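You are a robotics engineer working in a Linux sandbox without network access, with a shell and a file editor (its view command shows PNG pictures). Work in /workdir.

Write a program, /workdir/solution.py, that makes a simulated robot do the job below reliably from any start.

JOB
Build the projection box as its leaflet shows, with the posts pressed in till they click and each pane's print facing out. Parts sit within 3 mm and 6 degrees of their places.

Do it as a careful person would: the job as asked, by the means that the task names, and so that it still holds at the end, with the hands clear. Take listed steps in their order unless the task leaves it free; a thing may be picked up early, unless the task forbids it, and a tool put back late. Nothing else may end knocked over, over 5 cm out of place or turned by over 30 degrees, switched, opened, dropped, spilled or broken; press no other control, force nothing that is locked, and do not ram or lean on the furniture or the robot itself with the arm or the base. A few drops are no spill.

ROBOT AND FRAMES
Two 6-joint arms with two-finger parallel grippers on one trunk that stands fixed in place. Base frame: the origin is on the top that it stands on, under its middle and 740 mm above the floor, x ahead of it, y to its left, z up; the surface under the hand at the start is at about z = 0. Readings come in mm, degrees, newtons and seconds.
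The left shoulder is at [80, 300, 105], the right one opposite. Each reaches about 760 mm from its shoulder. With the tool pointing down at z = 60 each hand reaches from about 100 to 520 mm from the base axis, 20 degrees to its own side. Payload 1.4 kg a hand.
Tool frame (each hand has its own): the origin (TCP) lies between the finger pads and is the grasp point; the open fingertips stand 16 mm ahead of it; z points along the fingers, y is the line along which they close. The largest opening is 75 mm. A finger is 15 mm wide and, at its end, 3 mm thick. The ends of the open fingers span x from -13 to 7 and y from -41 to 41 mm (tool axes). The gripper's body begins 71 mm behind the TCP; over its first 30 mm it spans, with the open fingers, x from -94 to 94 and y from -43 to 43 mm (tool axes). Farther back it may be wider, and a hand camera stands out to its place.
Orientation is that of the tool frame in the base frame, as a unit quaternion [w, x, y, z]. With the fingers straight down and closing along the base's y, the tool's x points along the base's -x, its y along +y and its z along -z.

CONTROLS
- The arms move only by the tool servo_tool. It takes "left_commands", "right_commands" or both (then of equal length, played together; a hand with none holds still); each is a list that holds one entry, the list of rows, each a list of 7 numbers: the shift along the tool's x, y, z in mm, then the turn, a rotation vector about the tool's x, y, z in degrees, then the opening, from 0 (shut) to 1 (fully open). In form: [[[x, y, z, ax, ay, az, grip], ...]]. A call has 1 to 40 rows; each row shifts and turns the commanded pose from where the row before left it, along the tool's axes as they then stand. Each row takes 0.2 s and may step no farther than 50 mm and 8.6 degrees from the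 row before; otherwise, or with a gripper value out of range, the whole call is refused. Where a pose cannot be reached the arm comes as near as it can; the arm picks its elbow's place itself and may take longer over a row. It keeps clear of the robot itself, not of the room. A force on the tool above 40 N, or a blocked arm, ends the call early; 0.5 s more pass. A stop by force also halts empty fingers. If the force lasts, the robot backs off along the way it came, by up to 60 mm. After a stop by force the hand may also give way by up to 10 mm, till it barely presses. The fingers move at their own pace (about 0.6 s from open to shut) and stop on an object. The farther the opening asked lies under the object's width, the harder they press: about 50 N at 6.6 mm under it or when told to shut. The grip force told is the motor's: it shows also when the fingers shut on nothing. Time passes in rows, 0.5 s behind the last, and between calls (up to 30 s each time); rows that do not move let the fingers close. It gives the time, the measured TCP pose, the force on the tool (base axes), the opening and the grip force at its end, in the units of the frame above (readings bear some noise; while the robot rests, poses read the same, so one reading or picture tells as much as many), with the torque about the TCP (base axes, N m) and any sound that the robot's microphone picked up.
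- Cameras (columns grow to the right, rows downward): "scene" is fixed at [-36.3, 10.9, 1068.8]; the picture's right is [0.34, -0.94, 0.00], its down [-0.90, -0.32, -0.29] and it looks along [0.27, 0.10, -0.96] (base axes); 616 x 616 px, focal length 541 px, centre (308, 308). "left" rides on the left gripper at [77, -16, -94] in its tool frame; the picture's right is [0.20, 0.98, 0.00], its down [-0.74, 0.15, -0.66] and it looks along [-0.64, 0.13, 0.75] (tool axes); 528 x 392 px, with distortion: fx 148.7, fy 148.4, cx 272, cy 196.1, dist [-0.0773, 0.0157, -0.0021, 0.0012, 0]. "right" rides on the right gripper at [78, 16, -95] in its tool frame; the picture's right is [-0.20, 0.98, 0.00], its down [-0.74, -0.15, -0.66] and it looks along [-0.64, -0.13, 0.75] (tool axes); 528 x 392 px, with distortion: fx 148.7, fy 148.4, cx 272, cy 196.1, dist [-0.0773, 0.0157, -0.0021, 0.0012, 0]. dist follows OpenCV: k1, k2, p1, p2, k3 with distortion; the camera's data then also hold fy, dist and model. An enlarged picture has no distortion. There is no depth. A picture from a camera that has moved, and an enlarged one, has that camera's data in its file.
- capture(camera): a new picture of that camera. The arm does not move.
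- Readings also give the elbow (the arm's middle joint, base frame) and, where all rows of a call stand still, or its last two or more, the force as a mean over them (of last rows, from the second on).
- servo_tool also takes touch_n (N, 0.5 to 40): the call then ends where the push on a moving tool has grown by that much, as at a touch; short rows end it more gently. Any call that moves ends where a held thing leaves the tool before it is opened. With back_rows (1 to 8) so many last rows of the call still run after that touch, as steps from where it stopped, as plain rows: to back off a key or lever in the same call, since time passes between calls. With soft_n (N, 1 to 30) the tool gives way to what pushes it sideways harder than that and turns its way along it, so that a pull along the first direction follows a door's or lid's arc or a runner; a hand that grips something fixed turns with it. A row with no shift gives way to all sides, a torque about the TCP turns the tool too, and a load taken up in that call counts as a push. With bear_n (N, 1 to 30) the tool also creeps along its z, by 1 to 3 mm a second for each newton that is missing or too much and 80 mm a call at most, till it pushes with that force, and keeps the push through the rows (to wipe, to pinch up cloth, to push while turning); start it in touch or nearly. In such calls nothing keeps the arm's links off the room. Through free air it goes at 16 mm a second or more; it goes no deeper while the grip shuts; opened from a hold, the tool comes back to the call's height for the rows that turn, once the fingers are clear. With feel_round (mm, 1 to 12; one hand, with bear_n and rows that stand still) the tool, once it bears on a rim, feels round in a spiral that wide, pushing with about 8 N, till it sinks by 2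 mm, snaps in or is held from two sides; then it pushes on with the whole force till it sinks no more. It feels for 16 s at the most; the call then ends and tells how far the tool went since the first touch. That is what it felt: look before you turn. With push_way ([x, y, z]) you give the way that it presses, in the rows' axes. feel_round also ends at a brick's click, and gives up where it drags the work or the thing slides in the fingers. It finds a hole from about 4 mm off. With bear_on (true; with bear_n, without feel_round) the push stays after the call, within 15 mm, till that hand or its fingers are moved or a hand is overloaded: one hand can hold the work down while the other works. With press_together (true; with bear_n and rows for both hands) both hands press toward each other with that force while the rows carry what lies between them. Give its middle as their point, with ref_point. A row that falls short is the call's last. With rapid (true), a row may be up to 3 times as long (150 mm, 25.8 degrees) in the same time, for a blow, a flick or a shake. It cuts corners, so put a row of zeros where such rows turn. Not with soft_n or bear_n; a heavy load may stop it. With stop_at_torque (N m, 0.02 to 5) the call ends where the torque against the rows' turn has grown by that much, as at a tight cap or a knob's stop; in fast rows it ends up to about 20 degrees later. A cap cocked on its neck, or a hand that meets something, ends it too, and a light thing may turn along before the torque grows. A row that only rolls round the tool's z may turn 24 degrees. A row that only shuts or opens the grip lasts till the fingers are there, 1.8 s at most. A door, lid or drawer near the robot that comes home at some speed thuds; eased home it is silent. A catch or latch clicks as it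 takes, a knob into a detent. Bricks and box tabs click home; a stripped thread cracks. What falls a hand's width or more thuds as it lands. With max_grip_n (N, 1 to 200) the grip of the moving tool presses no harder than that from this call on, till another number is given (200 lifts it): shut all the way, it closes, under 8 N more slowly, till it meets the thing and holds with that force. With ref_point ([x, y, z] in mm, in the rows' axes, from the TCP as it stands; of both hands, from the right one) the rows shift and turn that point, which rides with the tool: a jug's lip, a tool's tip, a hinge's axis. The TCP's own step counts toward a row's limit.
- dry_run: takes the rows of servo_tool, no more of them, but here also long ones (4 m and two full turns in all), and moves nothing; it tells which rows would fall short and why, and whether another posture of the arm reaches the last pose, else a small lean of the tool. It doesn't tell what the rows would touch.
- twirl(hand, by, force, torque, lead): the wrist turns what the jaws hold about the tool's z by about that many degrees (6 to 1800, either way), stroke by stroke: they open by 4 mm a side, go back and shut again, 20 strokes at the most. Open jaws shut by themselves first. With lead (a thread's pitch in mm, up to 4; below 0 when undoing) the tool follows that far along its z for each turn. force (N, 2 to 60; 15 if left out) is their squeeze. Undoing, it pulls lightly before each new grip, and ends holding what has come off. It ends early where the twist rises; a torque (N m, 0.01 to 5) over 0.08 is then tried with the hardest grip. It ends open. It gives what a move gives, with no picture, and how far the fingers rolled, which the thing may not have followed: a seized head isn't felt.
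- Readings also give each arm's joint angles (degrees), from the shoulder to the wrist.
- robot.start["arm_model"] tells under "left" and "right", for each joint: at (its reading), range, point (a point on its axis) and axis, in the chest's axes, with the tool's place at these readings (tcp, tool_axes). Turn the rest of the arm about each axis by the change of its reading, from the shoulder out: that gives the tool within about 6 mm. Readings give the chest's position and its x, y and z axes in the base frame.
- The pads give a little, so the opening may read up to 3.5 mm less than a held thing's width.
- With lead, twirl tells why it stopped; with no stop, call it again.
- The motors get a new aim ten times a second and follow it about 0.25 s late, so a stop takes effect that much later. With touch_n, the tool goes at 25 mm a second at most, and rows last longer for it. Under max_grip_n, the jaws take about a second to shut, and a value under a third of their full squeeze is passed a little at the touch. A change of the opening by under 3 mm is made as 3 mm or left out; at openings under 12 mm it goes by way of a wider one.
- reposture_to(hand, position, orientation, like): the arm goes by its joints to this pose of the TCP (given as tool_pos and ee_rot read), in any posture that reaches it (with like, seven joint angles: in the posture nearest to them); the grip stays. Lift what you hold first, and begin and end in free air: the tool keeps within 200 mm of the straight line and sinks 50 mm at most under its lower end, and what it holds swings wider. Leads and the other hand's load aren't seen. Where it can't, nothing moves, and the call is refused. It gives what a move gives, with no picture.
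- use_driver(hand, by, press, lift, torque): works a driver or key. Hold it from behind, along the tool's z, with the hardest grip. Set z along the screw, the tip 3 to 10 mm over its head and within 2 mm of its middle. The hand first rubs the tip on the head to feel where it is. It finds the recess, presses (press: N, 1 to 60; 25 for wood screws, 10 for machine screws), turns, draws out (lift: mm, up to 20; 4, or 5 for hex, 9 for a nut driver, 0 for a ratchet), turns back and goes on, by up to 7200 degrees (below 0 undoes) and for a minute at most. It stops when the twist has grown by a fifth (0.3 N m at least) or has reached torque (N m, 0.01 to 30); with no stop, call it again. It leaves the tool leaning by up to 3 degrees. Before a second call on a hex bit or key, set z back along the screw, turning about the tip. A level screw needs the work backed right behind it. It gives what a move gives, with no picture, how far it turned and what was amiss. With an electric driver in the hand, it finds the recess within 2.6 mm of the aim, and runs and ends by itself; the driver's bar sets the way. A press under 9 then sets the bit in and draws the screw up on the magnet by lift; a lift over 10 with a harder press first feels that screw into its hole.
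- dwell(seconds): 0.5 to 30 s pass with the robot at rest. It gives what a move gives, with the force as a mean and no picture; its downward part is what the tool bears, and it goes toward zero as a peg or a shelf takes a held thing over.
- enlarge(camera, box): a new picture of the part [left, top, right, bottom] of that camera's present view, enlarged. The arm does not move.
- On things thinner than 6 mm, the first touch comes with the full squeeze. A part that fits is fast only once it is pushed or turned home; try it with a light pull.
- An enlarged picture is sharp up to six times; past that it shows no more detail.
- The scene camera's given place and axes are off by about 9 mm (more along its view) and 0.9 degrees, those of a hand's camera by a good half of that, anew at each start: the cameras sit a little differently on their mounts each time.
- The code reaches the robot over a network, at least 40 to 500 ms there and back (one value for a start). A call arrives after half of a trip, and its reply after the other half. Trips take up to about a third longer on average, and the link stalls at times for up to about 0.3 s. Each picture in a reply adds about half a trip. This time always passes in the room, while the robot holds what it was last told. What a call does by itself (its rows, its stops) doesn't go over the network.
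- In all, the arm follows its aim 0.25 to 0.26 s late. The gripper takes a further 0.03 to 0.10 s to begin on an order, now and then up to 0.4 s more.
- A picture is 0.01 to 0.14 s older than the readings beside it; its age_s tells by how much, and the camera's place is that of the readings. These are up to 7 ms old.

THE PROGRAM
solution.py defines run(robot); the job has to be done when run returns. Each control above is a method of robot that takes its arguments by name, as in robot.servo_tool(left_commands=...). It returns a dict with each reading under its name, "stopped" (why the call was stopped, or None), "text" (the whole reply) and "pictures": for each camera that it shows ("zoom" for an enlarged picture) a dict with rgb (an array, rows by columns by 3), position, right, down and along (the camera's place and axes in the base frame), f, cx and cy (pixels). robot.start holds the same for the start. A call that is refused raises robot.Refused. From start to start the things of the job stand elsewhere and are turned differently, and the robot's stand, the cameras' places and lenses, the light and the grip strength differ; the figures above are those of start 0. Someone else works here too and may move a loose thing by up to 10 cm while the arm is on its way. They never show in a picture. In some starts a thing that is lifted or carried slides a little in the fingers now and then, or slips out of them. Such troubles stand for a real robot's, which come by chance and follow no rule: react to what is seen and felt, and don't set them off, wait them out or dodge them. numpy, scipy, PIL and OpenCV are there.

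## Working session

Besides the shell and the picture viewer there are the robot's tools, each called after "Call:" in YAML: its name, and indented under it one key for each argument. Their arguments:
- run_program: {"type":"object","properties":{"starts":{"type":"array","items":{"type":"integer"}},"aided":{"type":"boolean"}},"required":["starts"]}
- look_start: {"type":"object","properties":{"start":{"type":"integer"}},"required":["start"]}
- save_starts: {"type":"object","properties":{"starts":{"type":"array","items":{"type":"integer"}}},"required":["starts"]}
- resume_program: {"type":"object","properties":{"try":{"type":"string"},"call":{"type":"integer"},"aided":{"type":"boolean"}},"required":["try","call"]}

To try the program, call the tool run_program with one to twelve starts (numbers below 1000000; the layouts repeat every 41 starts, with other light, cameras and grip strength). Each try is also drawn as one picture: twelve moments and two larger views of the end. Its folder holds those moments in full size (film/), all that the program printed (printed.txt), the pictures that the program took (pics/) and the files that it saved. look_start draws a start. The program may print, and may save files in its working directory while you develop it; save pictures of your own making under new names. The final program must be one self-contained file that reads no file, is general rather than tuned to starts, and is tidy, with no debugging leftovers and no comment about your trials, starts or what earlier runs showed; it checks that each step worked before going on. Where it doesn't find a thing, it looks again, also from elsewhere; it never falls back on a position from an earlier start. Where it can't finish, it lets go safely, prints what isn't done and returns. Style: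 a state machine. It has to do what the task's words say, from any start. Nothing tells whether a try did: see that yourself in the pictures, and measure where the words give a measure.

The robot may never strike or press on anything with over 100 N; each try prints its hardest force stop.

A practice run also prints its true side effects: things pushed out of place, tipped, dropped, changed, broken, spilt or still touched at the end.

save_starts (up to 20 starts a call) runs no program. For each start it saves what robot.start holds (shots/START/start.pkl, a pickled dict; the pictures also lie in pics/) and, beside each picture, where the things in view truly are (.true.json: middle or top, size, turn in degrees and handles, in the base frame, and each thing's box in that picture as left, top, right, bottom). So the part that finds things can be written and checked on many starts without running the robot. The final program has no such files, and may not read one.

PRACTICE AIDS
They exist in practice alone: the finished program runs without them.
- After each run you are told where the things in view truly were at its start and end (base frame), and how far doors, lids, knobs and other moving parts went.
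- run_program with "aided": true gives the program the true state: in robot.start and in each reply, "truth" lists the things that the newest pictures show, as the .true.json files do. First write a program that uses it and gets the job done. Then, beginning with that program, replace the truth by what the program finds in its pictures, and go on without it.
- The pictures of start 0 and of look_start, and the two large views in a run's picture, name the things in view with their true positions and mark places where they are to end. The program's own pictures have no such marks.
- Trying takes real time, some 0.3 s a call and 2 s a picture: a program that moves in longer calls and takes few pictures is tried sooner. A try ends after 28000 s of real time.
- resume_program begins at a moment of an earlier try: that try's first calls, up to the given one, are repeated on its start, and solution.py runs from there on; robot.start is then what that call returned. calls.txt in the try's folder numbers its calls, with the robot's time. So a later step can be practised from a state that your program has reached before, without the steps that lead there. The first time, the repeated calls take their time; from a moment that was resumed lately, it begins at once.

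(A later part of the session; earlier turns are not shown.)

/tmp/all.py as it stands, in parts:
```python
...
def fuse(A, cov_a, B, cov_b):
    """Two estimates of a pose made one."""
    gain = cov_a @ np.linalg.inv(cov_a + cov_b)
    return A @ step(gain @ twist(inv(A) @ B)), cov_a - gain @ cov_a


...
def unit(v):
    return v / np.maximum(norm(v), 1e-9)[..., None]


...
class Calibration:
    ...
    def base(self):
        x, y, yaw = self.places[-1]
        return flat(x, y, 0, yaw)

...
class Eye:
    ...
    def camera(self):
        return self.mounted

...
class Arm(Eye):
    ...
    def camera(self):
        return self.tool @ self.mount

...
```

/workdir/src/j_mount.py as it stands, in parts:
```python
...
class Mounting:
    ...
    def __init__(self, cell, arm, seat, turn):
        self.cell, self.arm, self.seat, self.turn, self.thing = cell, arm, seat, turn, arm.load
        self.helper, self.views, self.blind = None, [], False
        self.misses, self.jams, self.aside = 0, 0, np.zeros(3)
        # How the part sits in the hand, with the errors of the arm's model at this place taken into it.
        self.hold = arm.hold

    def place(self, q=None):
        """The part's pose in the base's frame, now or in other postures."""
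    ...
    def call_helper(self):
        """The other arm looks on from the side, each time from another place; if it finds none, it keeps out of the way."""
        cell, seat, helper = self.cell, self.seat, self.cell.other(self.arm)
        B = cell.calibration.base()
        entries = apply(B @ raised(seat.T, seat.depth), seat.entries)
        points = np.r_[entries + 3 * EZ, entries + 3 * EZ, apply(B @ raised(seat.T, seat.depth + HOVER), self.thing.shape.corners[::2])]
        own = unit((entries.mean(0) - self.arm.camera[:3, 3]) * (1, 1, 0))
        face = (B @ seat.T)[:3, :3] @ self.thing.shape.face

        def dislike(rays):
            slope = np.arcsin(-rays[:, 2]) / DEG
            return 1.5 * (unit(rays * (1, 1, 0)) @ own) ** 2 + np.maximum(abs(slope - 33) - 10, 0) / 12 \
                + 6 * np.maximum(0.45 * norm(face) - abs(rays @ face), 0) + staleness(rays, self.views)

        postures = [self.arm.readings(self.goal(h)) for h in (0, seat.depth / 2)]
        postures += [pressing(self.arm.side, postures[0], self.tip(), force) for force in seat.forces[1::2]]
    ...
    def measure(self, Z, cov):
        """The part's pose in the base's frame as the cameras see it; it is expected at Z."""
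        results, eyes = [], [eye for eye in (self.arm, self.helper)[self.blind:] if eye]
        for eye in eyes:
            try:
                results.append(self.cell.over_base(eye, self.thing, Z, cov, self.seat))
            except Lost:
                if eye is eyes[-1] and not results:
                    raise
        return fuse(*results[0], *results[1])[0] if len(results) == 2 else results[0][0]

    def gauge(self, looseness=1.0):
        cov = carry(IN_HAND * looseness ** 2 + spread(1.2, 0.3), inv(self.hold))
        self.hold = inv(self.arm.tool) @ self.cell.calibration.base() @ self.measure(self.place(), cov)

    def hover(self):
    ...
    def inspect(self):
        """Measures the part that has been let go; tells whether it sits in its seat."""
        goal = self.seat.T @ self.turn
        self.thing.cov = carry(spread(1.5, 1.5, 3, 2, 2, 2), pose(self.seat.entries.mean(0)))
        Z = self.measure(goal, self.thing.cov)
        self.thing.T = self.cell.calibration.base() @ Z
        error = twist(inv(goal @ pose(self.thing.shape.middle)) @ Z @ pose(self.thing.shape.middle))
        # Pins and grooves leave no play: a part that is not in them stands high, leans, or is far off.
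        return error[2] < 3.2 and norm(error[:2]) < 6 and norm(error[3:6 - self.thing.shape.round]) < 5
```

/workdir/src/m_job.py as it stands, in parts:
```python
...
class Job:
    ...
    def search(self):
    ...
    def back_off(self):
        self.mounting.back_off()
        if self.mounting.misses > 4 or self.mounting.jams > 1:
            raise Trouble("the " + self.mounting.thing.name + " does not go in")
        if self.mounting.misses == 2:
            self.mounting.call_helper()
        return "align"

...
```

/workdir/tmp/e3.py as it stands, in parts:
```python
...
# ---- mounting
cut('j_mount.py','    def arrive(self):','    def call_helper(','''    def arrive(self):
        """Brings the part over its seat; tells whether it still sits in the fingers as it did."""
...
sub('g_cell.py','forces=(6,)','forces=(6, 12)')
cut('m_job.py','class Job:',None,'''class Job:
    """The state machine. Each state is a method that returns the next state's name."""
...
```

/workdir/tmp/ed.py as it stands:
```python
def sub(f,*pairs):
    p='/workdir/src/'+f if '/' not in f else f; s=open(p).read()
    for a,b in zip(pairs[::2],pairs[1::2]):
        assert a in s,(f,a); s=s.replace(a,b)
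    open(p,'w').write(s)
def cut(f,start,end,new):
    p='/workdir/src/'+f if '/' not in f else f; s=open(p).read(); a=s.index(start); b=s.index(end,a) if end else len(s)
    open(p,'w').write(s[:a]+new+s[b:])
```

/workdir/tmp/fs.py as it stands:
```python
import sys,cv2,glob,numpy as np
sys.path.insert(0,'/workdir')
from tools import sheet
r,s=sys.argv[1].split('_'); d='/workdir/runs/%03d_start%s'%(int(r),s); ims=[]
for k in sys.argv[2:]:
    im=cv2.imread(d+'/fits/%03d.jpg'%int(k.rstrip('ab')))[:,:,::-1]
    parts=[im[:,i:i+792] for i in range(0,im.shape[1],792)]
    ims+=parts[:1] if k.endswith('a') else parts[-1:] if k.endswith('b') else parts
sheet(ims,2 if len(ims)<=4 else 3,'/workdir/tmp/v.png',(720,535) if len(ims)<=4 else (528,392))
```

```bash
cd /workdir && python tmp/fs.py 50_305 195 198a 207a 234a; cat src/b_vision.py
```

```text
# ----------------------------------------------------------------------------- pictures and edge models

# An edge's kind: weights on log red, green and blue that come out near 1 for "inside less outside".
DARK, BRIGHT, ORANGE, GREEN, BLUE, YELLOW, PALE_GREEN, PALE_BLUE, PALE_YELLOW, CREASE, STROKE = range(11)
GREY = np.ones(3) / 3
EDGE_WEIGHTS = np.array([-GREY / 0.25, GREY / 0.15, [3.3, -2.0, -1.3], [-3.3, 4.0, -0.7], [-3.3, 0, 3.3], [1.7, 1.7, -3.4],
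                         [-6, 9, -3], [-8, 0, 8], [3.5, 3.5, -7], GREY / 0.10, GREY / 0.15], np.float32)
GAMMA = 1.5
RANDOM = np.random.default_rng(0)


class Picture:
    """A picture without lens distortion."""

    def __init__(self, data):
        self.f = np.array([data["f"], data.get("fy", data["f"])], float)
        self.centre = np.array([data["cx"], data["cy"]]) - 0.5
        self.rgb = np.ascontiguousarray(data["rgb"])
        if data.get("dist") is not None:
            K = np.array([[self.f[0], 0, self.centre[0]], [0, self.f[1], self.centre[1]], [0, 0, 1]])
            self.rgb = cv2.undistort(self.rgb, K, np.array(data["dist"], float))
        self.size = np.array(self.rgb.shape[1::-1])
        self.blurred = {}

    def log(self, sigma):
        if sigma not in self.blurred:
            self.blurred[sigma] = np.log(cv2.GaussianBlur(self.rgb.astype(np.float32), (0, 0), sigma) + 18)
        return self.blurred[sigma]

    def tint(self, kind):
        """How much each pixel has of a colour, from 0 to 1."""
        r, g, b = np.moveaxis(self.log(0.8), -1, 0)
        grey, yellow = (r + g + b) / 3, np.minimum(r, g) - b
        return np.clip({ORANGE: (r - g - 0.25) / 0.3, BLUE: (b - np.maximum(r, g) - 0.16) / 0.25,
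                        GREEN: (g - np.maximum(r, b) - 0.12) / 0.25, YELLOW: (yellow - 0.45) / 0.4,
                        PALE_YELLOW: (yellow - 0.1 - 2 * np.maximum(r - g - 0.1, 0)) / 0.2,
                        DARK: (np.percentile(grey, 65) - grey - 0.55) / 0.5,
                        BRIGHT: (grey - np.median(grey) + 0.1 - 2 * np.maximum(b - r - 0.1, 0)) / 0.3}[kind], 0, 1)

    def uncovered(self, boxes):
        """1 where a pixel's ray passes all these boxes of the camera's frame, else 0."""
        mask = np.ones(self.rgb.shape[:2], np.uint8)
        for corners in boxes.corners().reshape(-1, 8, 3):
            if corners[:, 2].min() > 1:
                cv2.fillConvexPoly(mask, cv2.convexHull(np.clip(self.project(corners), -9999, 9999).astype(np.int32)), 0)
        return mask

    def project(self, X):
        return self.centre + self.f * X[..., :2] / np.maximum(X[..., 2:], 1)

    def rays(self, uv):
        uv = np.asarray(uv, float)
        return unit(np.concatenate([(uv - self.centre) / self.f, np.ones(uv.shape[:-1] + (1,))], -1))

    def holds(self, uv, margin):
        return ((uv > margin) & (uv < self.size - 1 - margin)).all(-1)

    def read(self, uv, sigma):
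        grid = uv.astype(np.float32).reshape(-1, uv.shape[-2], 2)
        return cv2.remap(self.log(sigma), grid, None, cv2.INTER_LINEAR, borderMode=cv2.BORDER_REPLICATE).reshape(uv.shape[:-1] + (3,))


class Model:
    """The edges by which a thing is recognised, as points a millimetre apart, and the solids that hide them.
    Tinted sheets hide only the edges of other things."""

    def __init__(self):
        self.rows = np.zeros((0, 17))
        self.opaque, self.tinted = Boxes(), Boxes()
        self.rounds = []

    @staticmethod
    def _rows(P, tangent, inward, faces, kind, crease):
        return np.column_stack([P] + [np.broadcast_to(v, P.shape) for v in (tangent, inward, *faces)]
                               + [np.full(len(P), kind), np.full(len(P), crease)])

    @staticmethod
    def _line(a, b, inward, faces, kind, crease):
        a, b = np.array(a, float), np.array(b, float)
        n = max(int(norm(b - a)), 2)
        return Model._rows(a + (np.arange(1, n) / n)[:, None] * (b - a), unit(b - a), inward, faces, kind, crease)

    def line(self, a, b, inward, kind, face=(0, 0, 0)):
        """A mark on a face; one without a face shows from both sides."""
        self.rows = np.r_[self.rows, self._line(a, b, inward, (face, face), kind, kind)]

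    def outline(self, corners, kind, face=(0, 0, 0), trim=0.0):
        corners = np.array(corners, float)
        for a, b in zip(corners, np.roll(corners, -1, 0)):
            along = unit(b - a)
            inward = corners.mean(0) - a
            self.line(a + trim * along, b - trim * along, unit(inward - inward @ along * along), kind, face)

    def rectangle(self, x, y, z, kind, face=(0, 0, 0), trim=0.0):
        self.outline([(x[0], y[0], z), (x[1], y[0], z), (x[1], y[1], z), (x[0], y[1], z)], kind, face, trim)

    def circle(self, centre, radius, kind, face=(0, 0, 0), wall=0, crease=None):
        """A circle round z; with a wall, the rim of a cylinder; a negative wall puts the inside outside."""
        angle = np.linspace(0, 2 * np.pi, int(2 * np.pi * radius), endpoint=False)
        out = np.column_stack([np.cos(angle), np.sin(angle), 0 * angle])
        inward = -out - face if wall > 0 else out if wall < 0 else -out
        rows = self._rows(centre + radius * out, np.cross(EZ, out), inward, (face, out if wall > 0 else face),
                          kind, kind if crease is None else crease)
        self.rows = np.r_[self.rows, rows]

    def edge(self, a, b, faces, kind, crease=CREASE):
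        """A solid's edge between two faces: of that kind against the background, a crease where both faces show."""
        self.rows = np.r_[self.rows, self._line(a, b, -np.add(*faces), faces, kind, crease)]

    def box(self, lo, hi, kind, crease=CREASE, skip=lambda a, b: False, opaque=True):
        ends = np.array([lo, hi], float)
        for axis, i, j in itertools.product(range(3), (0, 1), (0, 1)):
            u, v = (axis + 1) % 3, (axis + 2) % 3
            a, b = ends.copy()
            a[u] = b[u] = ends[i, u]
            a[v] = b[v] = ends[j, v]
            if not skip(a, b):
                self.edge(a, b, ((2 * i - 1) * np.eye(3)[u], (2 * j - 1) * np.eye(3)[v]), kind, crease)
        if opaque:
            self.opaque += Boxes.spanning(lo, hi)

    def cylinder(self, x, y, z, radius, kind):
        """The wall of a cylinder along z."""
        self.rounds.append((np.array([x, y, 0.0]), z, radius, kind))
        half = (radius * np.cos(np.pi / 8), radius * np.sin(np.pi / 8), (z[1] - z[0]) / 2)
        self.opaque += Boxes([flat(x, y, np.mean(z), a) for a in (0, 45, 90, 135)], [half] * 4)

    def join(self, other, T):
        """Adds another model that stands upright at T."""
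        turned = (other.rows[:, 3:15].reshape(-1, 4, 3) @ T[:3, :3].T).reshape(-1, 12)
        self.rows = np.r_[self.rows, np.column_stack([apply(T, other.rows[:, :3]), turned, other.rows[:, 15:]])]
        self.rounds += [(apply(T, centre), *rest) for centre, *rest in other.rounds]
        self.opaque += other.screen(T)

    def screen(self, T):
        return (self.opaque + self.tinted).at(T)

    def visible(self, eye, blockers=None):
        """Points, tangents, inward directions and kinds of the edges that show from the eye."""
        rows = [self.rows]
        for centre, z, radius, kind in self.rounds:
            away = (eye - centre) * (1, 1, 0)
            if norm(away) > 1.05 * radius:
                for side in (-1, 1):
                    out = about(2, side * np.arccos(radius / norm(away)) / DEG) @ unit(away)
                    foot = centre + radius * out
                    rows.append(self._line(foot + z[0] * EZ, foot + z[1] * EZ, -out, (unit(away), -unit(away)), kind, CREASE))
        rows = np.concatenate(rows)
        sight = unit(eye - rows[:, :3])
        facing = np.column_stack([(rows[:, k:k + 3] * sight).sum(1) for k in (9, 12)])
        marks = (rows[:, 9:12] == rows[:, 12:15]).all(1)
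        kinds = np.where(facing.min(1) > 0, rows[:, 16], rows[:, 15]).astype(int)
        keep = ((facing.max(1) > np.where(kinds == STROKE, 0.25, 0.03)) | ~rows[:, 9:15].any(1)) & (kinds >= 0)
        rows, kinds, marks = rows[keep], kinds[keep], marks[keep]
        P, solid = rows[:, :3], self.opaque.grown(-0.15)
        beyond = P - 0.6 * unit(rows[:, 6:9])
        kinds[~marks & (solid + (blockers or Boxes())).hit(eye, beyond, 1.0, 9.0) & (kinds != DARK)] = CREASE
        keep = ~solid.hit(eye, P, 0.0, 1 - 0.8 / norm(eye))
        if blockers is not None:
            keep &= ~blockers.hit(eye, P, 0.0, 1 - 2.0 / norm(eye))
        return P[keep], rows[keep, 3:6], rows[keep, 6:9], kinds[keep]


def in_view(model, picture, X, blockers):
    """The share of a model's edges toward the camera that are neither hidden nor outside the picture."""
    eye = inv(X)[:3, 3]
    shown = picture.holds(picture.project(apply(X, model.visible(eye, blockers.at(inv(X)))[0])), 3)
    return shown.sum() / max(len(model.visible(eye)[0]), 1)


class Edges:
    """A model's visible edges in one picture, thinned to a given spacing in pixels."""

    def __init__(self, visible, picture, X, spacing, margin=3):
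        P, tangent, inward, kinds = visible
        centre = apply(X, P)
        uv = picture.project(centre)
        along = picture.project(apply(X, P + tangent)) - uv
        inside = picture.holds(uv, margin) & (centre[:, 2] > 15)
        count = np.floor(np.cumsum(np.minimum(norm(along), spacing) * inside) / spacing)
        keep = np.diff(count, prepend=0) > 0
        normal = unit(along[keep] @ np.array([[0, 1], [-1, 0]]))
        toward = picture.project(apply(X, P[keep] + inward[keep])) - uv[keep]
        self.normal = normal * np.where((normal * toward).sum(1) < 0, -1, 1)[:, None]
        self.P, self.uv, self.kinds, self.picture = P[keep], uv[keep], kinds[keep], picture

    def strengths(self, X, sigma):
        """How strongly the blurred picture shows each edge, for a stack of poses."""
        uv = self.picture.project(apply(X, self.P))
        gap = self.normal * (1.0 + sigma)
        jump = ((self.picture.read(uv + gap, sigma) - self.picture.read(uv - gap, sigma)) * EDGE_WEIGHTS[self.kinds]).sum(-1)
        jump = np.where(self.kinds == CREASE, 0.5 * abs(jump), jump) * (self.kinds != STROKE)
        return np.tanh(jump) * self.picture.holds(uv, 0)

    def peaks(self, reach):
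        """Offsets along the normal and strengths of the three best edges in the picture near each point."""
        s = np.arange(-reach - 3, reach + 3.1, 0.5)
        side = self.normal @ np.array([[0, 1], [-1, 0]])
        line = self.uv[:, None] + s[:, None] * self.normal[:, None]
        colour = sum(self.picture.read(line + k * side[:, None], 0.7) for k in (-1.5, 0, 1.5)) / 3
        level = (colour * EDGE_WEIGHTS[self.kinds][:, None]).sum(-1)
        jump = level[:, 7:-3] - level[:, 3:-7]
        jump = np.where((self.kinds == CREASE)[:, None], abs(jump), jump)
        dip = np.minimum(level[:, 10:], level[:, :-10]) * 0.5 + (level[:, 10:] + level[:, :-10]) * 0.25 - level[:, 5:-5]
        response = np.where((self.kinds == STROKE)[:, None], dip, jump)
        a, b, c = response[:, :-2], response[:, 1:-1], response[:, 2:]
        height = np.where((b > a) & (b >= c) & (b > 0.25), b, 0)
        best = np.argsort(-np.tanh(height) * (1 - 0.5 * abs(s[6:-6]) / reach), 1)[:, :3]
        strengths = np.tanh(np.take_along_axis(height, best, 1))
        # The exact place comes from plain brightness, since the logarithm shifts an edge toward its darker side.
        rows, near = np.arange(len(best))[:, None, None], best[..., None] + np.arange(2, 11)
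        light = np.exp(GAMMA * colour)
        rise = light[rows, near + 2] - light[rows, near - 2]
        slope = (rise * rise[:, :, 4:5]).sum(-1)
        slope = np.where((self.kinds == STROKE)[:, None, None], np.pad(response, ((0, 0), (5, 5)))[rows, near], slope)
        k = 2 + slope[..., 2:7].argmax(-1)[..., None]
        a, b, c = (np.take_along_axis(slope, k + d, -1)[..., 0] for d in (-1, 0, 1))
        return s[best + 2 + k[..., 0]] + 0.25 * np.clip((c - a) / np.maximum(2 * b - a - c, 1e-6), -1, 1), strengths

    def errors(self, X):
        """How far each point has moved along its normal at pose X, and how that changes with a twist."""
        C = apply(X, self.P)
        n = self.normal * self.picture.f
        slope = np.column_stack([n, -(n * C[:, :2]).sum(1) / C[:, 2]]) / C[:, 2:] @ X[:3, :3]
        moved_by = ((self.picture.project(C) - self.uv) * self.normal).sum(1)
        return moved_by, np.column_stack([slope, np.cross(self.P, slope) * DEG])


class Fit:
    """A pose in the camera's frame, its covariance, the number of edge points in view and the share of them found."""

    def __init__(self, X, cov, count, share, doubt):
        self.X, self.cov, self.count, self.share, self.doubt = X, cov, count, share, doubt
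        self.score = share * min(count / 60, 1) ** 0.5 - 0.004 * doubt
        self.evidence = count * (2 * share - 1)

    def error(self):
        """The covariance with what the edges' residuals do not tell: above all, distance is less sure."""
        ray = np.r_[inv(self.X)[:3, 3], 0, 0, 0]
        return 3 * self.cov + spread(0.2, 0.25) + np.outer(ray, ray) * 0.007 ** 2


def refine(model, pictures, X, prior, cov, blockers, reaches):
    """Pulls the model's edges onto the pictures' edges."""
    pull = np.linalg.inv(cov)
    information, count, share = pull, 0, 0.0
    for reach in reaches:
        visible = model.visible(inv(X)[:3, 3], blockers and blockers.at(inv(X)))
        sets = [e for e in (Edges(visible, p, X, 4.0 if reach < 5 else 6.0) for p in pictures) if len(e.P)]
        if not sets:
            return Fit(X, cov, 0, 0.0, 0.0)
        places, strengths = (np.concatenate(v) for v in zip(*(e.peaks(reach) for e in sets)))
        for sigma in np.maximum(reach * np.array([0.55, 0.4, 0.3, 0.25]), 0.7):
            moved_by, J = (np.concatenate(v) for v in zip(*(e.errors(X) for e in sets)))
            gaps = places - moved_by[:, None]
            votes = strengths ** 2 * np.exp(-0.5 * (gaps / sigma) ** 2)
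            total = votes.sum(1)
            gap = (votes * gaps).sum(1) / np.maximum(total, 1e-9)
            weight = total / (total + 0.15) / max(1.2, 0.6 * sigma) ** 2
            information = pull + J.T @ (J * weight[:, None])
            X = X @ step(np.linalg.solve(information, J.T @ (weight * gap) - pull @ twist(inv(prior) @ X)))
        count, share = len(gap), float(((abs(gaps) < 1.3) & (strengths > 0.3)).any(1).mean())
    away = twist(inv(prior) @ X)
    return Fit(X, np.linalg.inv(information), count, share, away @ pull @ away)


def search(model, picture, prior, cov, blockers, keep, tries):
    """The few most promising poses round a prior, by sampling ever closer round the best so far."""
    edges = Edges(model.visible(inv(prior)[:3, 3], blockers and blockers.at(inv(prior))), picture, prior, 4.0, -40)
    if len(edges.P) < 8:
        return []
    pick = np.linspace(0, len(edges.P) - 1, min(len(edges.P), 110)).astype(int)
    edges.P, edges.uv, edges.normal, edges.kinds = edges.P[pick], edges.uv[pick], edges.normal[pick], edges.kinds[pick]
    root = np.linalg.cholesky(cov)
    J = edges.errors(prior)[1] @ root
    effects, axes = np.linalg.eigh(J.T @ J / len(J))
    effects = np.sqrt(np.maximum(effects, 1e-9))
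    if effects[-1] < 1.5:
        return [(1.0, prior)]
    seeds, scale = np.zeros((1, 6)), np.full(6, 1.2)
    for sigma in [s for s in (9, 5, 3) if s < 0.5 * effects[-1]] + [1.5]:
        z = np.r_[seeds, seeds[RANDOM.integers(len(seeds), size=tries)] + (RANDOM.normal(size=(tries, 6)) * scale) @ axes.T]
        scores = edges.strengths(prior @ step(z @ root.T), sigma).mean(1) - 0.004 * (z ** 2).sum(1)
        order = np.argsort(-scores)[:tries // 25]
        seeds, scores, scale = z[order], scores[order], np.minimum(0.6 * sigma / effects, 0.6)
    chosen = []
    for k, seed in enumerate(seeds):
        if len(chosen) < keep and all(norm((seed - seeds[c]) @ axes * effects) > 3 for c in chosen):
            chosen.append(k)
    return [(scores[k], prior @ step(root @ seeds[k])) for k in chosen]


def fit(model, pictures, priors, cov, blockers=None, keep=4, tries=1200):
    """The best fit near any of the priors; the first picture is the widest. All poses are in the camera's frame."""
    def rough(X, prior):
        return refine(model, pictures[:1], X, prior, cov, blockers, (7, 4, 2.5)), prior

    starts = [(score, X, prior) for prior in priors for score, X in search(model, pictures[0], prior, cov, blockers, keep, tries)]
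    starts = sorted(starts, key=lambda s: -s[0])[:keep + len(priors) // 3]
    fits = [rough(X, prior) for _, X, prior in starts + [(0.0, priors[0], priors[0])] * (len(priors) == 1 or not starts)]
    best, prior = max(fits, key=lambda r: r[0].score)
    if best.share < 0.93:
        fits += [rough(X, prior) for _, X in search(model, pictures[0], best.X, cov / 4, blockers, keep, tries)]
        best, prior = max(fits, key=lambda r: r[0].score)
    if len(pictures) == 1:
        return refine(model, pictures, best.X, prior, cov, blockers, (2.5,))
    others = [prior] + [X for _, X in search(model, pictures[1], prior, cov, blockers, 2, tries)]
    fits = [refine(model, pictures, X, prior, cov, blockers, (5, 3, 2.5) if X is best.X else (9, 5, 3, 2.5)) for X in [best.X] + others]
    return max(fits, key=lambda f: f.score)
```

View /workdir/tmp/v.png

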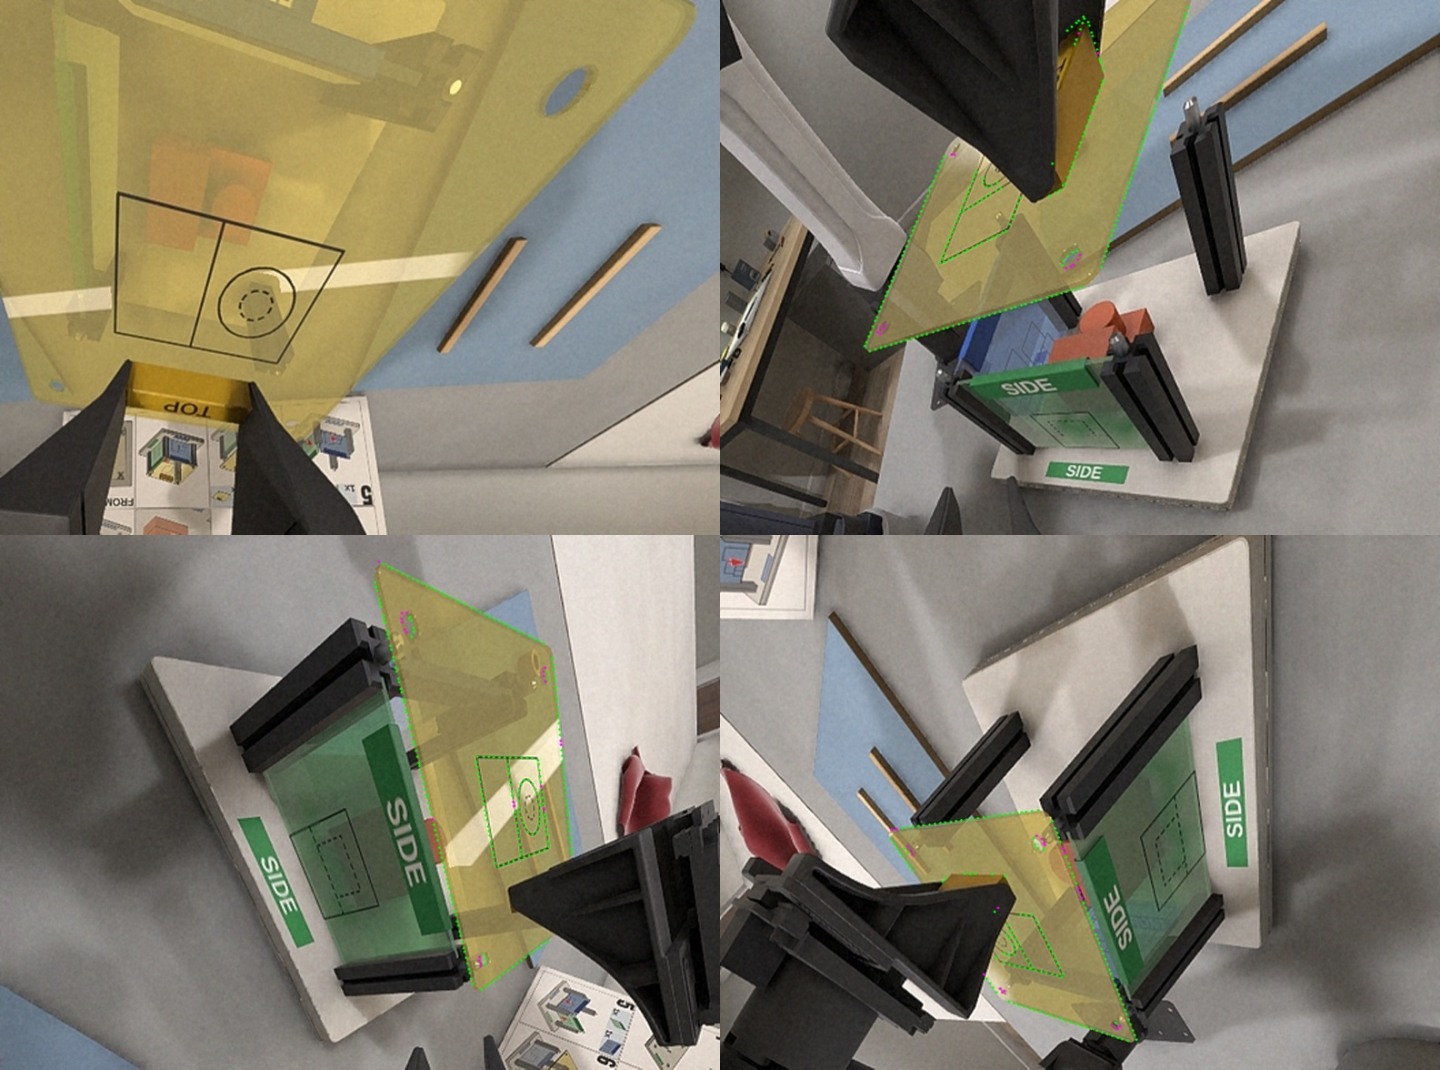

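```bash
cd /workdir && cat > tmp/bl.py <<'EOF'
import re,glob,collections,sys
out=collections.defaultdict(list)
for f in sorted(glob.glob('runs/04[3-9]_start*/log.txt')+glob.glob('runs/05*_start*/log.txt')):
    name=None; cur=None
    for l in open(f):
        m=re.search(r'plan (\w+( pane)?) \(',l)
        if m: name=m.group(1)
        if 'STATE present' in l:
            cur=dict(name=name,eyes=set(),miss=0,run=f.split('/')[1],ok=0)
            out[name].append(cur)
        if cur is not None:
            m=re.search(r'  over_base (left|right)',l)
            if m and not cur['ok']: cur['eyes'].add(m.group(1))
            if 'STATE back_off' in l: cur['miss']+=1
            if 'STATE release' in l: cur['ok']=1
            if 'STATE choose' in l or 'STATE recover' in l: cur=None
for n,v in out.items():
    for e in (1,2):
        w=[c for c in v if len(c['eyes'])==e]
        print(n,e,len(w),sorted(collections.Counter(c['miss'] for c in w).items()),[c['run'] for c in w if c['miss']>1])
EOF
python tmp/bl.py; cat src/a_geometry.py | sed -n 1,120p
```

```text
block 1 0 [] []
block 2 42 [(0, 41), (1, 1)] []
boss 1 0 [] []
boss 2 41 [(0, 41)] []
post 1 0 [] []
post 2 161 [(0, 154), (1, 5), (2, 1), (3, 1)] ['043_start31', '050_start300']
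green pane 1 3 [(0, 3)] []
green pane 2 37 [(0, 37)] []
blue pane 1 0 [] []
blue pane 2 39 [(0, 38), (1, 1)] []
top 1 7 [(0, 5), (5, 2)] ['050_start305', '050_start305']
top 2 34 [(0, 33), (2, 1)] ['043_start31']
import contextlib
import itertools

import cv2
import numpy as np
from scipy.optimize import least_squares
from scipy.spatial.transform import Rotation

# ----------------------------------------------------------------------------- rigid motions
# Poses are 4 x 4 matrices in mm; a twist is a shift (mm) and a rotation vector (degrees).

EX, EY, EZ = np.eye(3)
DEG = np.pi / 180
DOWN = np.diag([-1.0, 1.0, -1.0])


def rot(v):
    return Rotation.from_rotvec(np.asarray(v, float) * DEG).as_matrix()


def rotvec(R):
    return Rotation.from_matrix(R).as_rotvec() / DEG


def about(axis, angle):
    """Rotation (or stack of rotations) about the coordinate axis 0, 1 or 2."""
    angle = np.asarray(angle, float) * DEG
    i, j = (axis + 1) % 3, (axis + 2) % 3
    R = np.zeros(angle.shape + (3, 3))
    R[..., axis, axis] = 1
    R[..., i, i] = R[..., j, j] = np.cos(angle)
    R[..., j, i] = np.sin(angle)
    R[..., i, j] = -np.sin(angle)
    return R


def pose(p=(0, 0, 0), R=np.eye(3)):
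    p, R = np.asarray(p, float), np.asarray(R, float)
    T = np.zeros(np.broadcast_shapes(p.shape[:-1], R.shape[:-2]) + (4, 4))
    T[..., :3, :3], T[..., :3, 3], T[..., 3, 3] = R, p, 1
    return T


def flat(x, y, z, yaw):
    return pose((x, y, z), about(2, yaw))


def inv(T):
    R = np.swapaxes(T[..., :3, :3], -1, -2)
    return pose(-(R @ T[..., :3, 3:])[..., 0], R)


def apply(T, X):
    return np.asarray(X, float) @ np.swapaxes(T[..., :3, :3], -1, -2) + (T[..., None, :3, 3] if T.ndim > 2 else T[:3, 3])


def step(twist):
    twist = np.asarray(twist, float)
    return pose(twist[..., :3], rot(twist[..., 3:]))


def twist(T):
    return np.concatenate([T[..., :3, 3], rotvec(T[..., :3, :3])], -1)


def offset(A, B):
    """Shift and turn from A to B, in the axes that both are given in."""
    return np.r_[B[:3, 3] - A[:3, 3], rotvec(B[:3, :3] @ A[:3, :3].T)]


def moved(T, shift=(0, 0, 0), turn=(0, 0, 0)):
    return pose(T[..., :3, 3] + shift, rot(turn) @ T[..., :3, :3])


def raised(T, height):
    return moved(T, (0, 0, height))


def between(A, B, n):
    """n poses on the straight way from A to B, B included."""
    d = offset(A, B) * (np.arange(1, n + 1) / n)[:, None]
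    return pose(A[:3, 3] + d[:, :3], rot(d[:, 3:]) @ A[:3, :3])


def adjoint(T):
    """Carries a small twist in T's own frame over to the frame that T is given in."""
    R, A = T[:3, :3], np.zeros((6, 6))
    A[:3, :3] = A[3:, 3:] = R
    A[:3, 3:] = np.cross(T[:3, 3], R.T).T * DEG
    return A


def spread(*sigmas):
    """Covariance of a twist from six standard deviations, or from one for shifts and one for turns."""
    return np.diag(np.square(np.repeat(sigmas, 6 // len(sigmas)).astype(float)))


def carry(cov, T):
    A = adjoint(T)
    return A @ cov @ A.T


def fuse(A, cov_a, B, cov_b):
    """Two estimates of a pose made one."""
    gain = cov_a @ np.linalg.inv(cov_a + cov_b)
    return A @ step(gain @ twist(inv(A) @ B)), cov_a - gain @ cov_a


def wrap(angle, period=360):
    return (angle + period / 2) % period - period / 2


def yaw_of(T):
    return np.arctan2(T[1, 0] - T[0, 1], T[0, 0] + T[1, 1]) / DEG


def tilt_of(T):
    return np.arccos(np.clip(T[2, 2], -1, 1)) / DEG
```

```bash
cd /workdir && cat > tmp/e1.py <<'EOF'
from ed import *
sub("j_mount.py", """        self.hold = arm.hold

    def place(""", """        self.hold, self.bias = arm.hold, np.eye(4)

    def place(""",
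"""        own = unit((entries.mean(0) - self.arm.camera[:3, 3]) * (1, 1, 0))
""", """        own = unit((self.views[-1] if self.blind and self.views else entries.mean(0) - self.arm.camera[:3, 3]) * (1, 1, 0))
""",
"""            return 1.5 * (unit(rays * (1, 1, 0)) @ own) ** 2 + np.maximum""", """            return (1.5 + 1.5 * self.blind) * (unit(rays * (1, 1, 0)) @ own) ** 2 + np.maximum""",
'''        """The part's pose in the base's frame as the cameras see it; it is expected at Z."""''',
'''        """The part's pose in the base's frame as the cameras see it, and its covariance; it is expected at Z."""''',
"""        return fuse(*results[0], *results[1])[0] if len(results) == 2 else results[0][0]
""", """        return fuse(*results[0], *results[1]) if len(results) == 2 else results[0]
""",
"""        self.hold = inv(self.arm.tool) @ self.cell.calibration.base() @ self.measure(self.place(), cov)
""", '''        Z, cov = self.measure(self.place() @ inv(self.bias), cov)
        self.hold = inv(self.arm.tool) @ self.cell.calibration.base() @ Z @ self.bias
        return Z, cov

    def look_again(self):
        """Takes the helper to another side. A camera is unsure of distance, so its new view is corrected by the one it leaves."""
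        before, self.bias = self.gauge(2.0), np.eye(4)
        self.call_helper()
        after = self.gauge(2.0)
        self.bias = inv(after[0]) @ fuse(*before, *after)[0]
''',
"""        Z = self.measure(goal, self.thing.cov)
""", """        Z = self.measure(goal, self.thing.cov)[0]
""")
sub("m_job.py", """        if self.mounting.misses == 2:
            self.mounting.call_helper()
""", """        if (self.mounting.misses + self.mounting.blind) % 2 == 0:
            self.mounting.look_again()
""")
EOF
cd tmp && python e1.py; cd ..; cat devrun.py; grep -n "STATE\|TROUBLE\|PRINT" runs/050_start300/log.txt | sed -n '/pane/,$p' | head -60 | cut -c1-160; ls runs/050_start300/ck | tail -30
```

```text
import dev, inspect, traceback, io, re
from dev import *
sys.path.insert(0,'/workdir/tmp')
CFG=json.load(open('/workdir/tmp/cfg.json'))
HERE=os.path.basename(os.getcwd())
NAMES={'base':'projection base','block':'orange step block','boss':'orange round boss','post':'grooved post','blue pane':'blue pane','green pane':'green pane','top':'yellow pane','leaflet':'projection box leaflet'}
LOGF=open('log.txt','w')
class Proxy:
    def __init__(s,robot,n): s.robot,s.n,s.start,s.Refused,s.last,s.truth=robot,n,robot.start,robot.Refused,robot.start,robot.start.get('truth',[])
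    def __getattr__(s,name):
        f=getattr(s.robot,name)
        def call(**k):
            s.n+=1; r=f(**k); s.last=r if 't' in r else s.last
            if r.get('pictures') and r.get('truth'): s.truth=r['truth']; watch(s.truth)
            extra=[l for l in r['text'].split('\n') if not re.match(r'(t:|left_|right_|chest|truth|\w+ joints allow)',l)]
            if name=='servo_tool' and extra: log('   text',extra)
            return r
        return call
R=None; SEEN=[]; JOB=[None]
def watch(th):
    held=[NAMES[a.load.name] for a in JOB[0].cell.arms if a.load] if JOB[0] else []
    for u in th:
        if u['name'] in held or u['name']=='grooved post' or 'yaw' not in u or 'tilt' not in u: continue
        c=[v for v in SEEN if v['name']==u['name'] and (u['name']!='parts board' or norm(np.subtract(u['centre'],v['centre']))<200)]
        if not c: SEEN.append(dict(u)); continue
        d=np.subtract(u['centre'],c[0]['centre']); y=wrap(u['yaw']-c[0]['yaw'])
        if norm(d)>2.5 or (abs(y)>1.5 and 'boss' not in u['name']): log('SHIFT',u['name'],d.round(),round(y),'tilt',u['tilt']); c[0].update(u)
def true_error(t,T):
    cell=JOB[0].cell; b=[v for v in SEEN if v['name']==NAMES['base']]
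    if not b or not cell.calibration.places: return ''
    return versus(t,flat(*b[0]['centre'][:2],0,b[0]['yaw'])@inv(cell.calibration.base())@T,R.truth)
def log(*a):
    print('%3d %6.1f'%(R.n,R.last.get('t',0)),*a,file=LOGF,flush=True)
_fit=dev.fit; NF=[0]
def fit_logged(model,pictures,priors,cov,blockers=None,*a,**k):
    k.update(zip(('keep','tries'),a)); t0=time.time(); f=_fit(model,pictures,priors,cov,blockers,**k); fr=inspect.stack()[1]; loc=fr.frame.f_locals
    if CFG.get('quiet') and fr.function in CFG['quiet']: return f
    NF[0]+=1; who=getattr(loc.get('arm') or loc.get('eye'),'name','?')[0]; what=getattr(loc.get('thing'),'name','') if fr.function!='base_in' else ''
    log('  fit%03d'%NF[0],fr.function,who,what,'share %.2f n %d'%(f.share,f.count),'moved',twist(inv(priors[0])@f.X).round(1),'d %d'%norm(f.X[:3,3]),'%.1fs'%(time.time()-t0))
    os.makedirs('fits',exist_ok=True)
    cv2.imwrite('fits/%03d.jpg'%NF[0],np.hstack([cv2.resize(overlay(p,[(model,f.X)],1.5,blockers),(792,588)) for p in pictures])[:,:,::-1])
    pickle.dump((model,[(p.f,p.centre,p.rgb) for p in pictures],priors,cov,blockers,k,f.X),open('fits/%03d.pkl'%NF[0],'wb')) if CFG.get('dump') else None
    return f
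dev.fit=fit_logged
def wrap_after(cls,name,say):
    old=getattr(cls,name)
    def new(self,*a,**k):
        r=old(self,*a,**k); log('  '+name,*say(self,r,*a)); return r
    setattr(cls,name,new)
def mstate(m): return ('gaps',m.gaps(m.place()).mean(0).round(1),'rot',rotvec(m.place()[:3,:3]@(m.seat.T@m.turn)[:3,:3].T).round(1),'F',m.arm.force.round(0),'w',m.arm.width)
for n in ('arrive','gauge','hover','align','peck','coax','back_off','lower','press','inspect'):
    if hasattr(Mounting,n): wrap_after(Mounting,n,lambda m,r,*a:(r if r is not None else '',)+mstate(m))
wrap_after(Mounting,'align',lambda m,r,*a:('   landing',m.landing(m.arm.q)[0].round(1).tolist()))
def zs(Z,seat): return (Z[:3,3]-seat.T[:3,3]).round(1), rotvec(Z[:3,:3]@seat.T[:3,:3].T).round(1)
wrap_after(Cell,'over_base',lambda c,r,arm,thing,Z,cov,seat,*a:(arm.name,)+((*zs(r[0],seat),'sig',np.sqrt(np.diag(r[1])).round(1)) if r else ('None',)))
wrap_after(Arm,'fingers',lambda a,r,o:(a.name,o,a.width,a.force.round(0)))
wrap_after(Arm,'press',lambda a,r,p,f:(a.name,f,apply(a.tool,p).round(1),a.force.round(0),a.clicked))
wrap_after(Planner,'plan',lambda P,p,*a:(P.thing.name,p and ([(x.name[0],int(k),int(np.arccos(-P.shape.grasps[k][2,2].clip(-1,1))/DEG)) for x,k in p.holds],round(float(p.cost),1))))
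def alltruth(s):
    th=truth(s)
    for f in glob.glob(f'/workdir/shots/{s}/pics/*.true.json')+glob.glob(f'/workdir/shots/{s+41}/pics/*.true.json'): th+=[t for t in json.load(open(f))['things'] if not any(t['name']==u['name'] and norm(np.subtract(t['centre'],u['centre']))<10 for u in th)]
    return th
def from_truth(cell,th):
    th=list(th)
    for t in cell.things:
        c=[u for u in th if u['name']==NAMES[t.name]]
        if not c: continue
        u=c[0]; th.remove(u); T=flat(*u['centre'],u['yaw'])
        if t.name=='boss' and u['tilt']>45: T=T@pose(R=about(1,u['tilt']))
        t.T=T@pose(-t.shape.middle); t.cov=carry(spread(4,4,3,*[1+u['tilt']*.7]*2,2),pose(t.shape.middle))
        if t.name=='leaflet': t.T=flat(u['centre'][0]-90,u['centre'][1],0,u['yaw']+90)
        t.first_seen=t.T
    cell.base.T[2,3]=0; cell.calibration.new_place(cell.base.T)
def versus(t,T,th):
    c=[u for u in th if u['name']==NAMES[t.name]]
    if not c: return '??'
    m=apply(T,t.shape.middle); u=min(c,key=lambda u:norm(m-u['centre'])); per={'post':90,'boss':1}.get(t.name,360)
    dy=wrap(yaw_of(T)-u['yaw']-(90 if t.name=='leaflet' else 0),per); dt=tilt_of(T)-u['tilt']; d=m-u['centre']
    return '(%d %d %d, %d %d)'%(*d,dy,dt)+('BAD' if norm(d[:2])>45 or abs(dy)>12 or abs(dt)>20 else '')
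wrap_after(Cell,'sight',lambda c,r,arm,t,*a:('true error',true_error(t,t.T)))
_spot=dev.spot
def spot_logged(cell,eye,picture,thing):
    f=_spot(cell,eye,picture,thing)
    log(' spot',eye.name,thing.name,f and '%.2f %s'%(f.score,versus(thing,eye.camera@f.X,R.truth))); return f
dev.spot=spot_logged; TH=[[]]
_nudge=Arm.nudge
def nudge_logged(a,c):
    q=a.q; _nudge(a,c); log('    nudge',c.round(2),(a.q-q).round(2))
Arm.nudge=nudge_logged
def dev_print(*a): log('PRINT',*a); print(R.n,*a)
dev.print=dev_print
class Pk(pickle.Pickler):
    def persistent_id(s,o): return 'robot' if isinstance(o,Proxy) else None
class Upk(pickle.Unpickler):
    def persistent_load(s,i): return R
def run(robot):
    global R
    res=CFG.get('resume'); R=Proxy(robot,int(res.split('/')[-1].split('_')[0]) if res else 0)
    start=int(HERE.split('start')[1]); TH[0]=alltruth(start%41)
    if res:
        job,state=Upk(open('/workdir/runs/'+res,'rb')).load()
        for a in job.cell.arms:
            if 'left_tool_pos' in robot.start: a.read(robot.start)
        exec(CFG.get('patch',''),globals(),dict(job=job,cell=job.cell)); state=CFG.get('state',state)
    else:
        job,state=Job(R),'start'
        if CFG.get('truth'): from_truth(job.cell,alltruth(start%41))
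    if not res and 'patch' in CFG: exec(CFG['patch'],globals(),dict(job=job,cell=job.cell)); state=CFG.get('state',state)
    JOB[0]=job; os.makedirs('ck',exist_ok=True); counts={}; t0=time.time()
    while state:
        counts[state]=counts.get(state,0)+1
        tr,job.trouble=job.trouble,None; Pk(open('ck/%d_%s.pkl'%(R.n,state),'wb')).dump((job,state)); job.trouble=tr
        log('STATE',state,'(real %d s)'%(time.time()-t0))
        if CFG.get('stop',{}).get(state)==counts[state]: break
        before=job.trouble
        try:
            state=job.step(state)
            if job.trouble is not before: log('TROUBLE',' < '.join('%s:%d'%(x.name,x.lineno) for x in traceback.extract_tb(job.trouble.__traceback__)[::-1]),type(job.trouble).__name__); job.trouble=job.trouble.with_traceback(None)
            if job.setbacks>=CFG.get('setbacks',99): break
        except Exception: log(traceback.format_exc()); print(traceback.format_exc()[-300:]); break
597:520 1108.7 PRINT Setback in the state 'pick': the fingers did not get the blue pane
598:520 1108.7 TROUBLE grip:98 < pick:140 < step:30 Trouble
599:520 1108.7 STATE recover (real 2068 s)
601:522 1112.4 STATE search (real 2070 s)
602:522 1112.4 STATE choose (real 2070 s)
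604:522 1112.4 STATE locate (real 2073 s)
615:531 1125.2 STATE pick (real 2101 s)
621:546 1154.9 PRINT Setback in the state 'pick': the fingers did not get the blue pane
622:546 1154.9 TROUBLE grip:98 < pick:140 < step:30 Trouble
623:546 1154.9 STATE recover (real 2124 s)
624:547 1157.1 STATE search (real 2125 s)
625:547 1157.1 STATE choose (real 2125 s)
627:547 1157.1 STATE locate (real 2127 s)
637:555 1170.3 STATE pick (real 2145 s)
643:570 1197.3 PRINT Setback in the state 'pick': the fingers did not get the blue pane
644:570 1197.3 TROUBLE grip:98 < pick:140 < step:30 Trouble
645:570 1197.3 STATE recover (real 2169 s)
646:571 1199.5 STATE search (real 2170 s)
647:571 1199.5 STATE choose (real 2170 s)
649:571 1199.5 STATE locate (real 2170 s)
654:577 1212.7 STATE pick (real 2185 s)
660:594 1238.9 PRINT Setback in the state 'pick': the fingers did not get the blue pane
661:594 1238.9 TROUBLE grip:98 < pick:140 < step:30 Trouble
662:594 1238.9 STATE recover (real 2208 s)
663:595 1241.0 STATE search (real 2209 s)
664:595 1241.0 STATE choose (real 2209 s)
666:595 1241.0 STATE locate (real 2212 s)
681:608 1258.8 STATE pick (real 2249 s)
687:625 1292.3 PRINT Setback in the state 'pick': the fingers did not get the blue pane
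688:625 1292.3 TROUBLE grip:98 < pick:140 < step:30 Trouble
689:625 1292.3 STATE recover (real 2276 s)
690:626 1294.4 STATE search (real 2278 s)
691:626 1294.4 STATE choose (real 2278 s)
693:626 1294.4 STATE locate (real 2279 s)
706:634 1299.4 STATE pick (real 2316 s)
712:649 1331.4 PRINT Setback in the state 'pick': the fingers did not get the blue pane
713:649 1331.4 TROUBLE grip:98 < pick:140 < step:30 Trouble
714:649 1331.4 STATE recover (real 2340 s)
715:650 1333.5 STATE search (real 2341 s)
716:650 1333.5 STATE choose (real 2341 s)
718:650 1333.5 STATE locate (real 2346 s)
725:656 1347.5 STATE pick (real 2364 s)
731:673 1374.6 PRINT Setback in the state 'pick': the fingers did not get the blue pane
732:673 1374.6 TROUBLE grip:98 < pick:140 < step:30 Trouble
547_choose.pkl
547_locate.pkl
547_search.pkl
555_pick.pkl
570_recover.pkl
571_choose.pkl
571_locate.pkl
571_search.pkl
577_pick.pkl
594_recover.pkl
595_choose.pkl
595_locate.pkl
595_search.pkl
608_pick.pkl
625_recover.pkl
626_choose.pkl
626_locate.pkl
626_search.pkl
634_pick.pkl
649_recover.pkl
650_choose.pkl
650_locate.pkl
650_search.pkl
656_pick.pkl
68_search.pkl
81_choose.pkl
81_locate.pkl
84_pick.pkl
93_carry.pkl
93_present.pkl
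```

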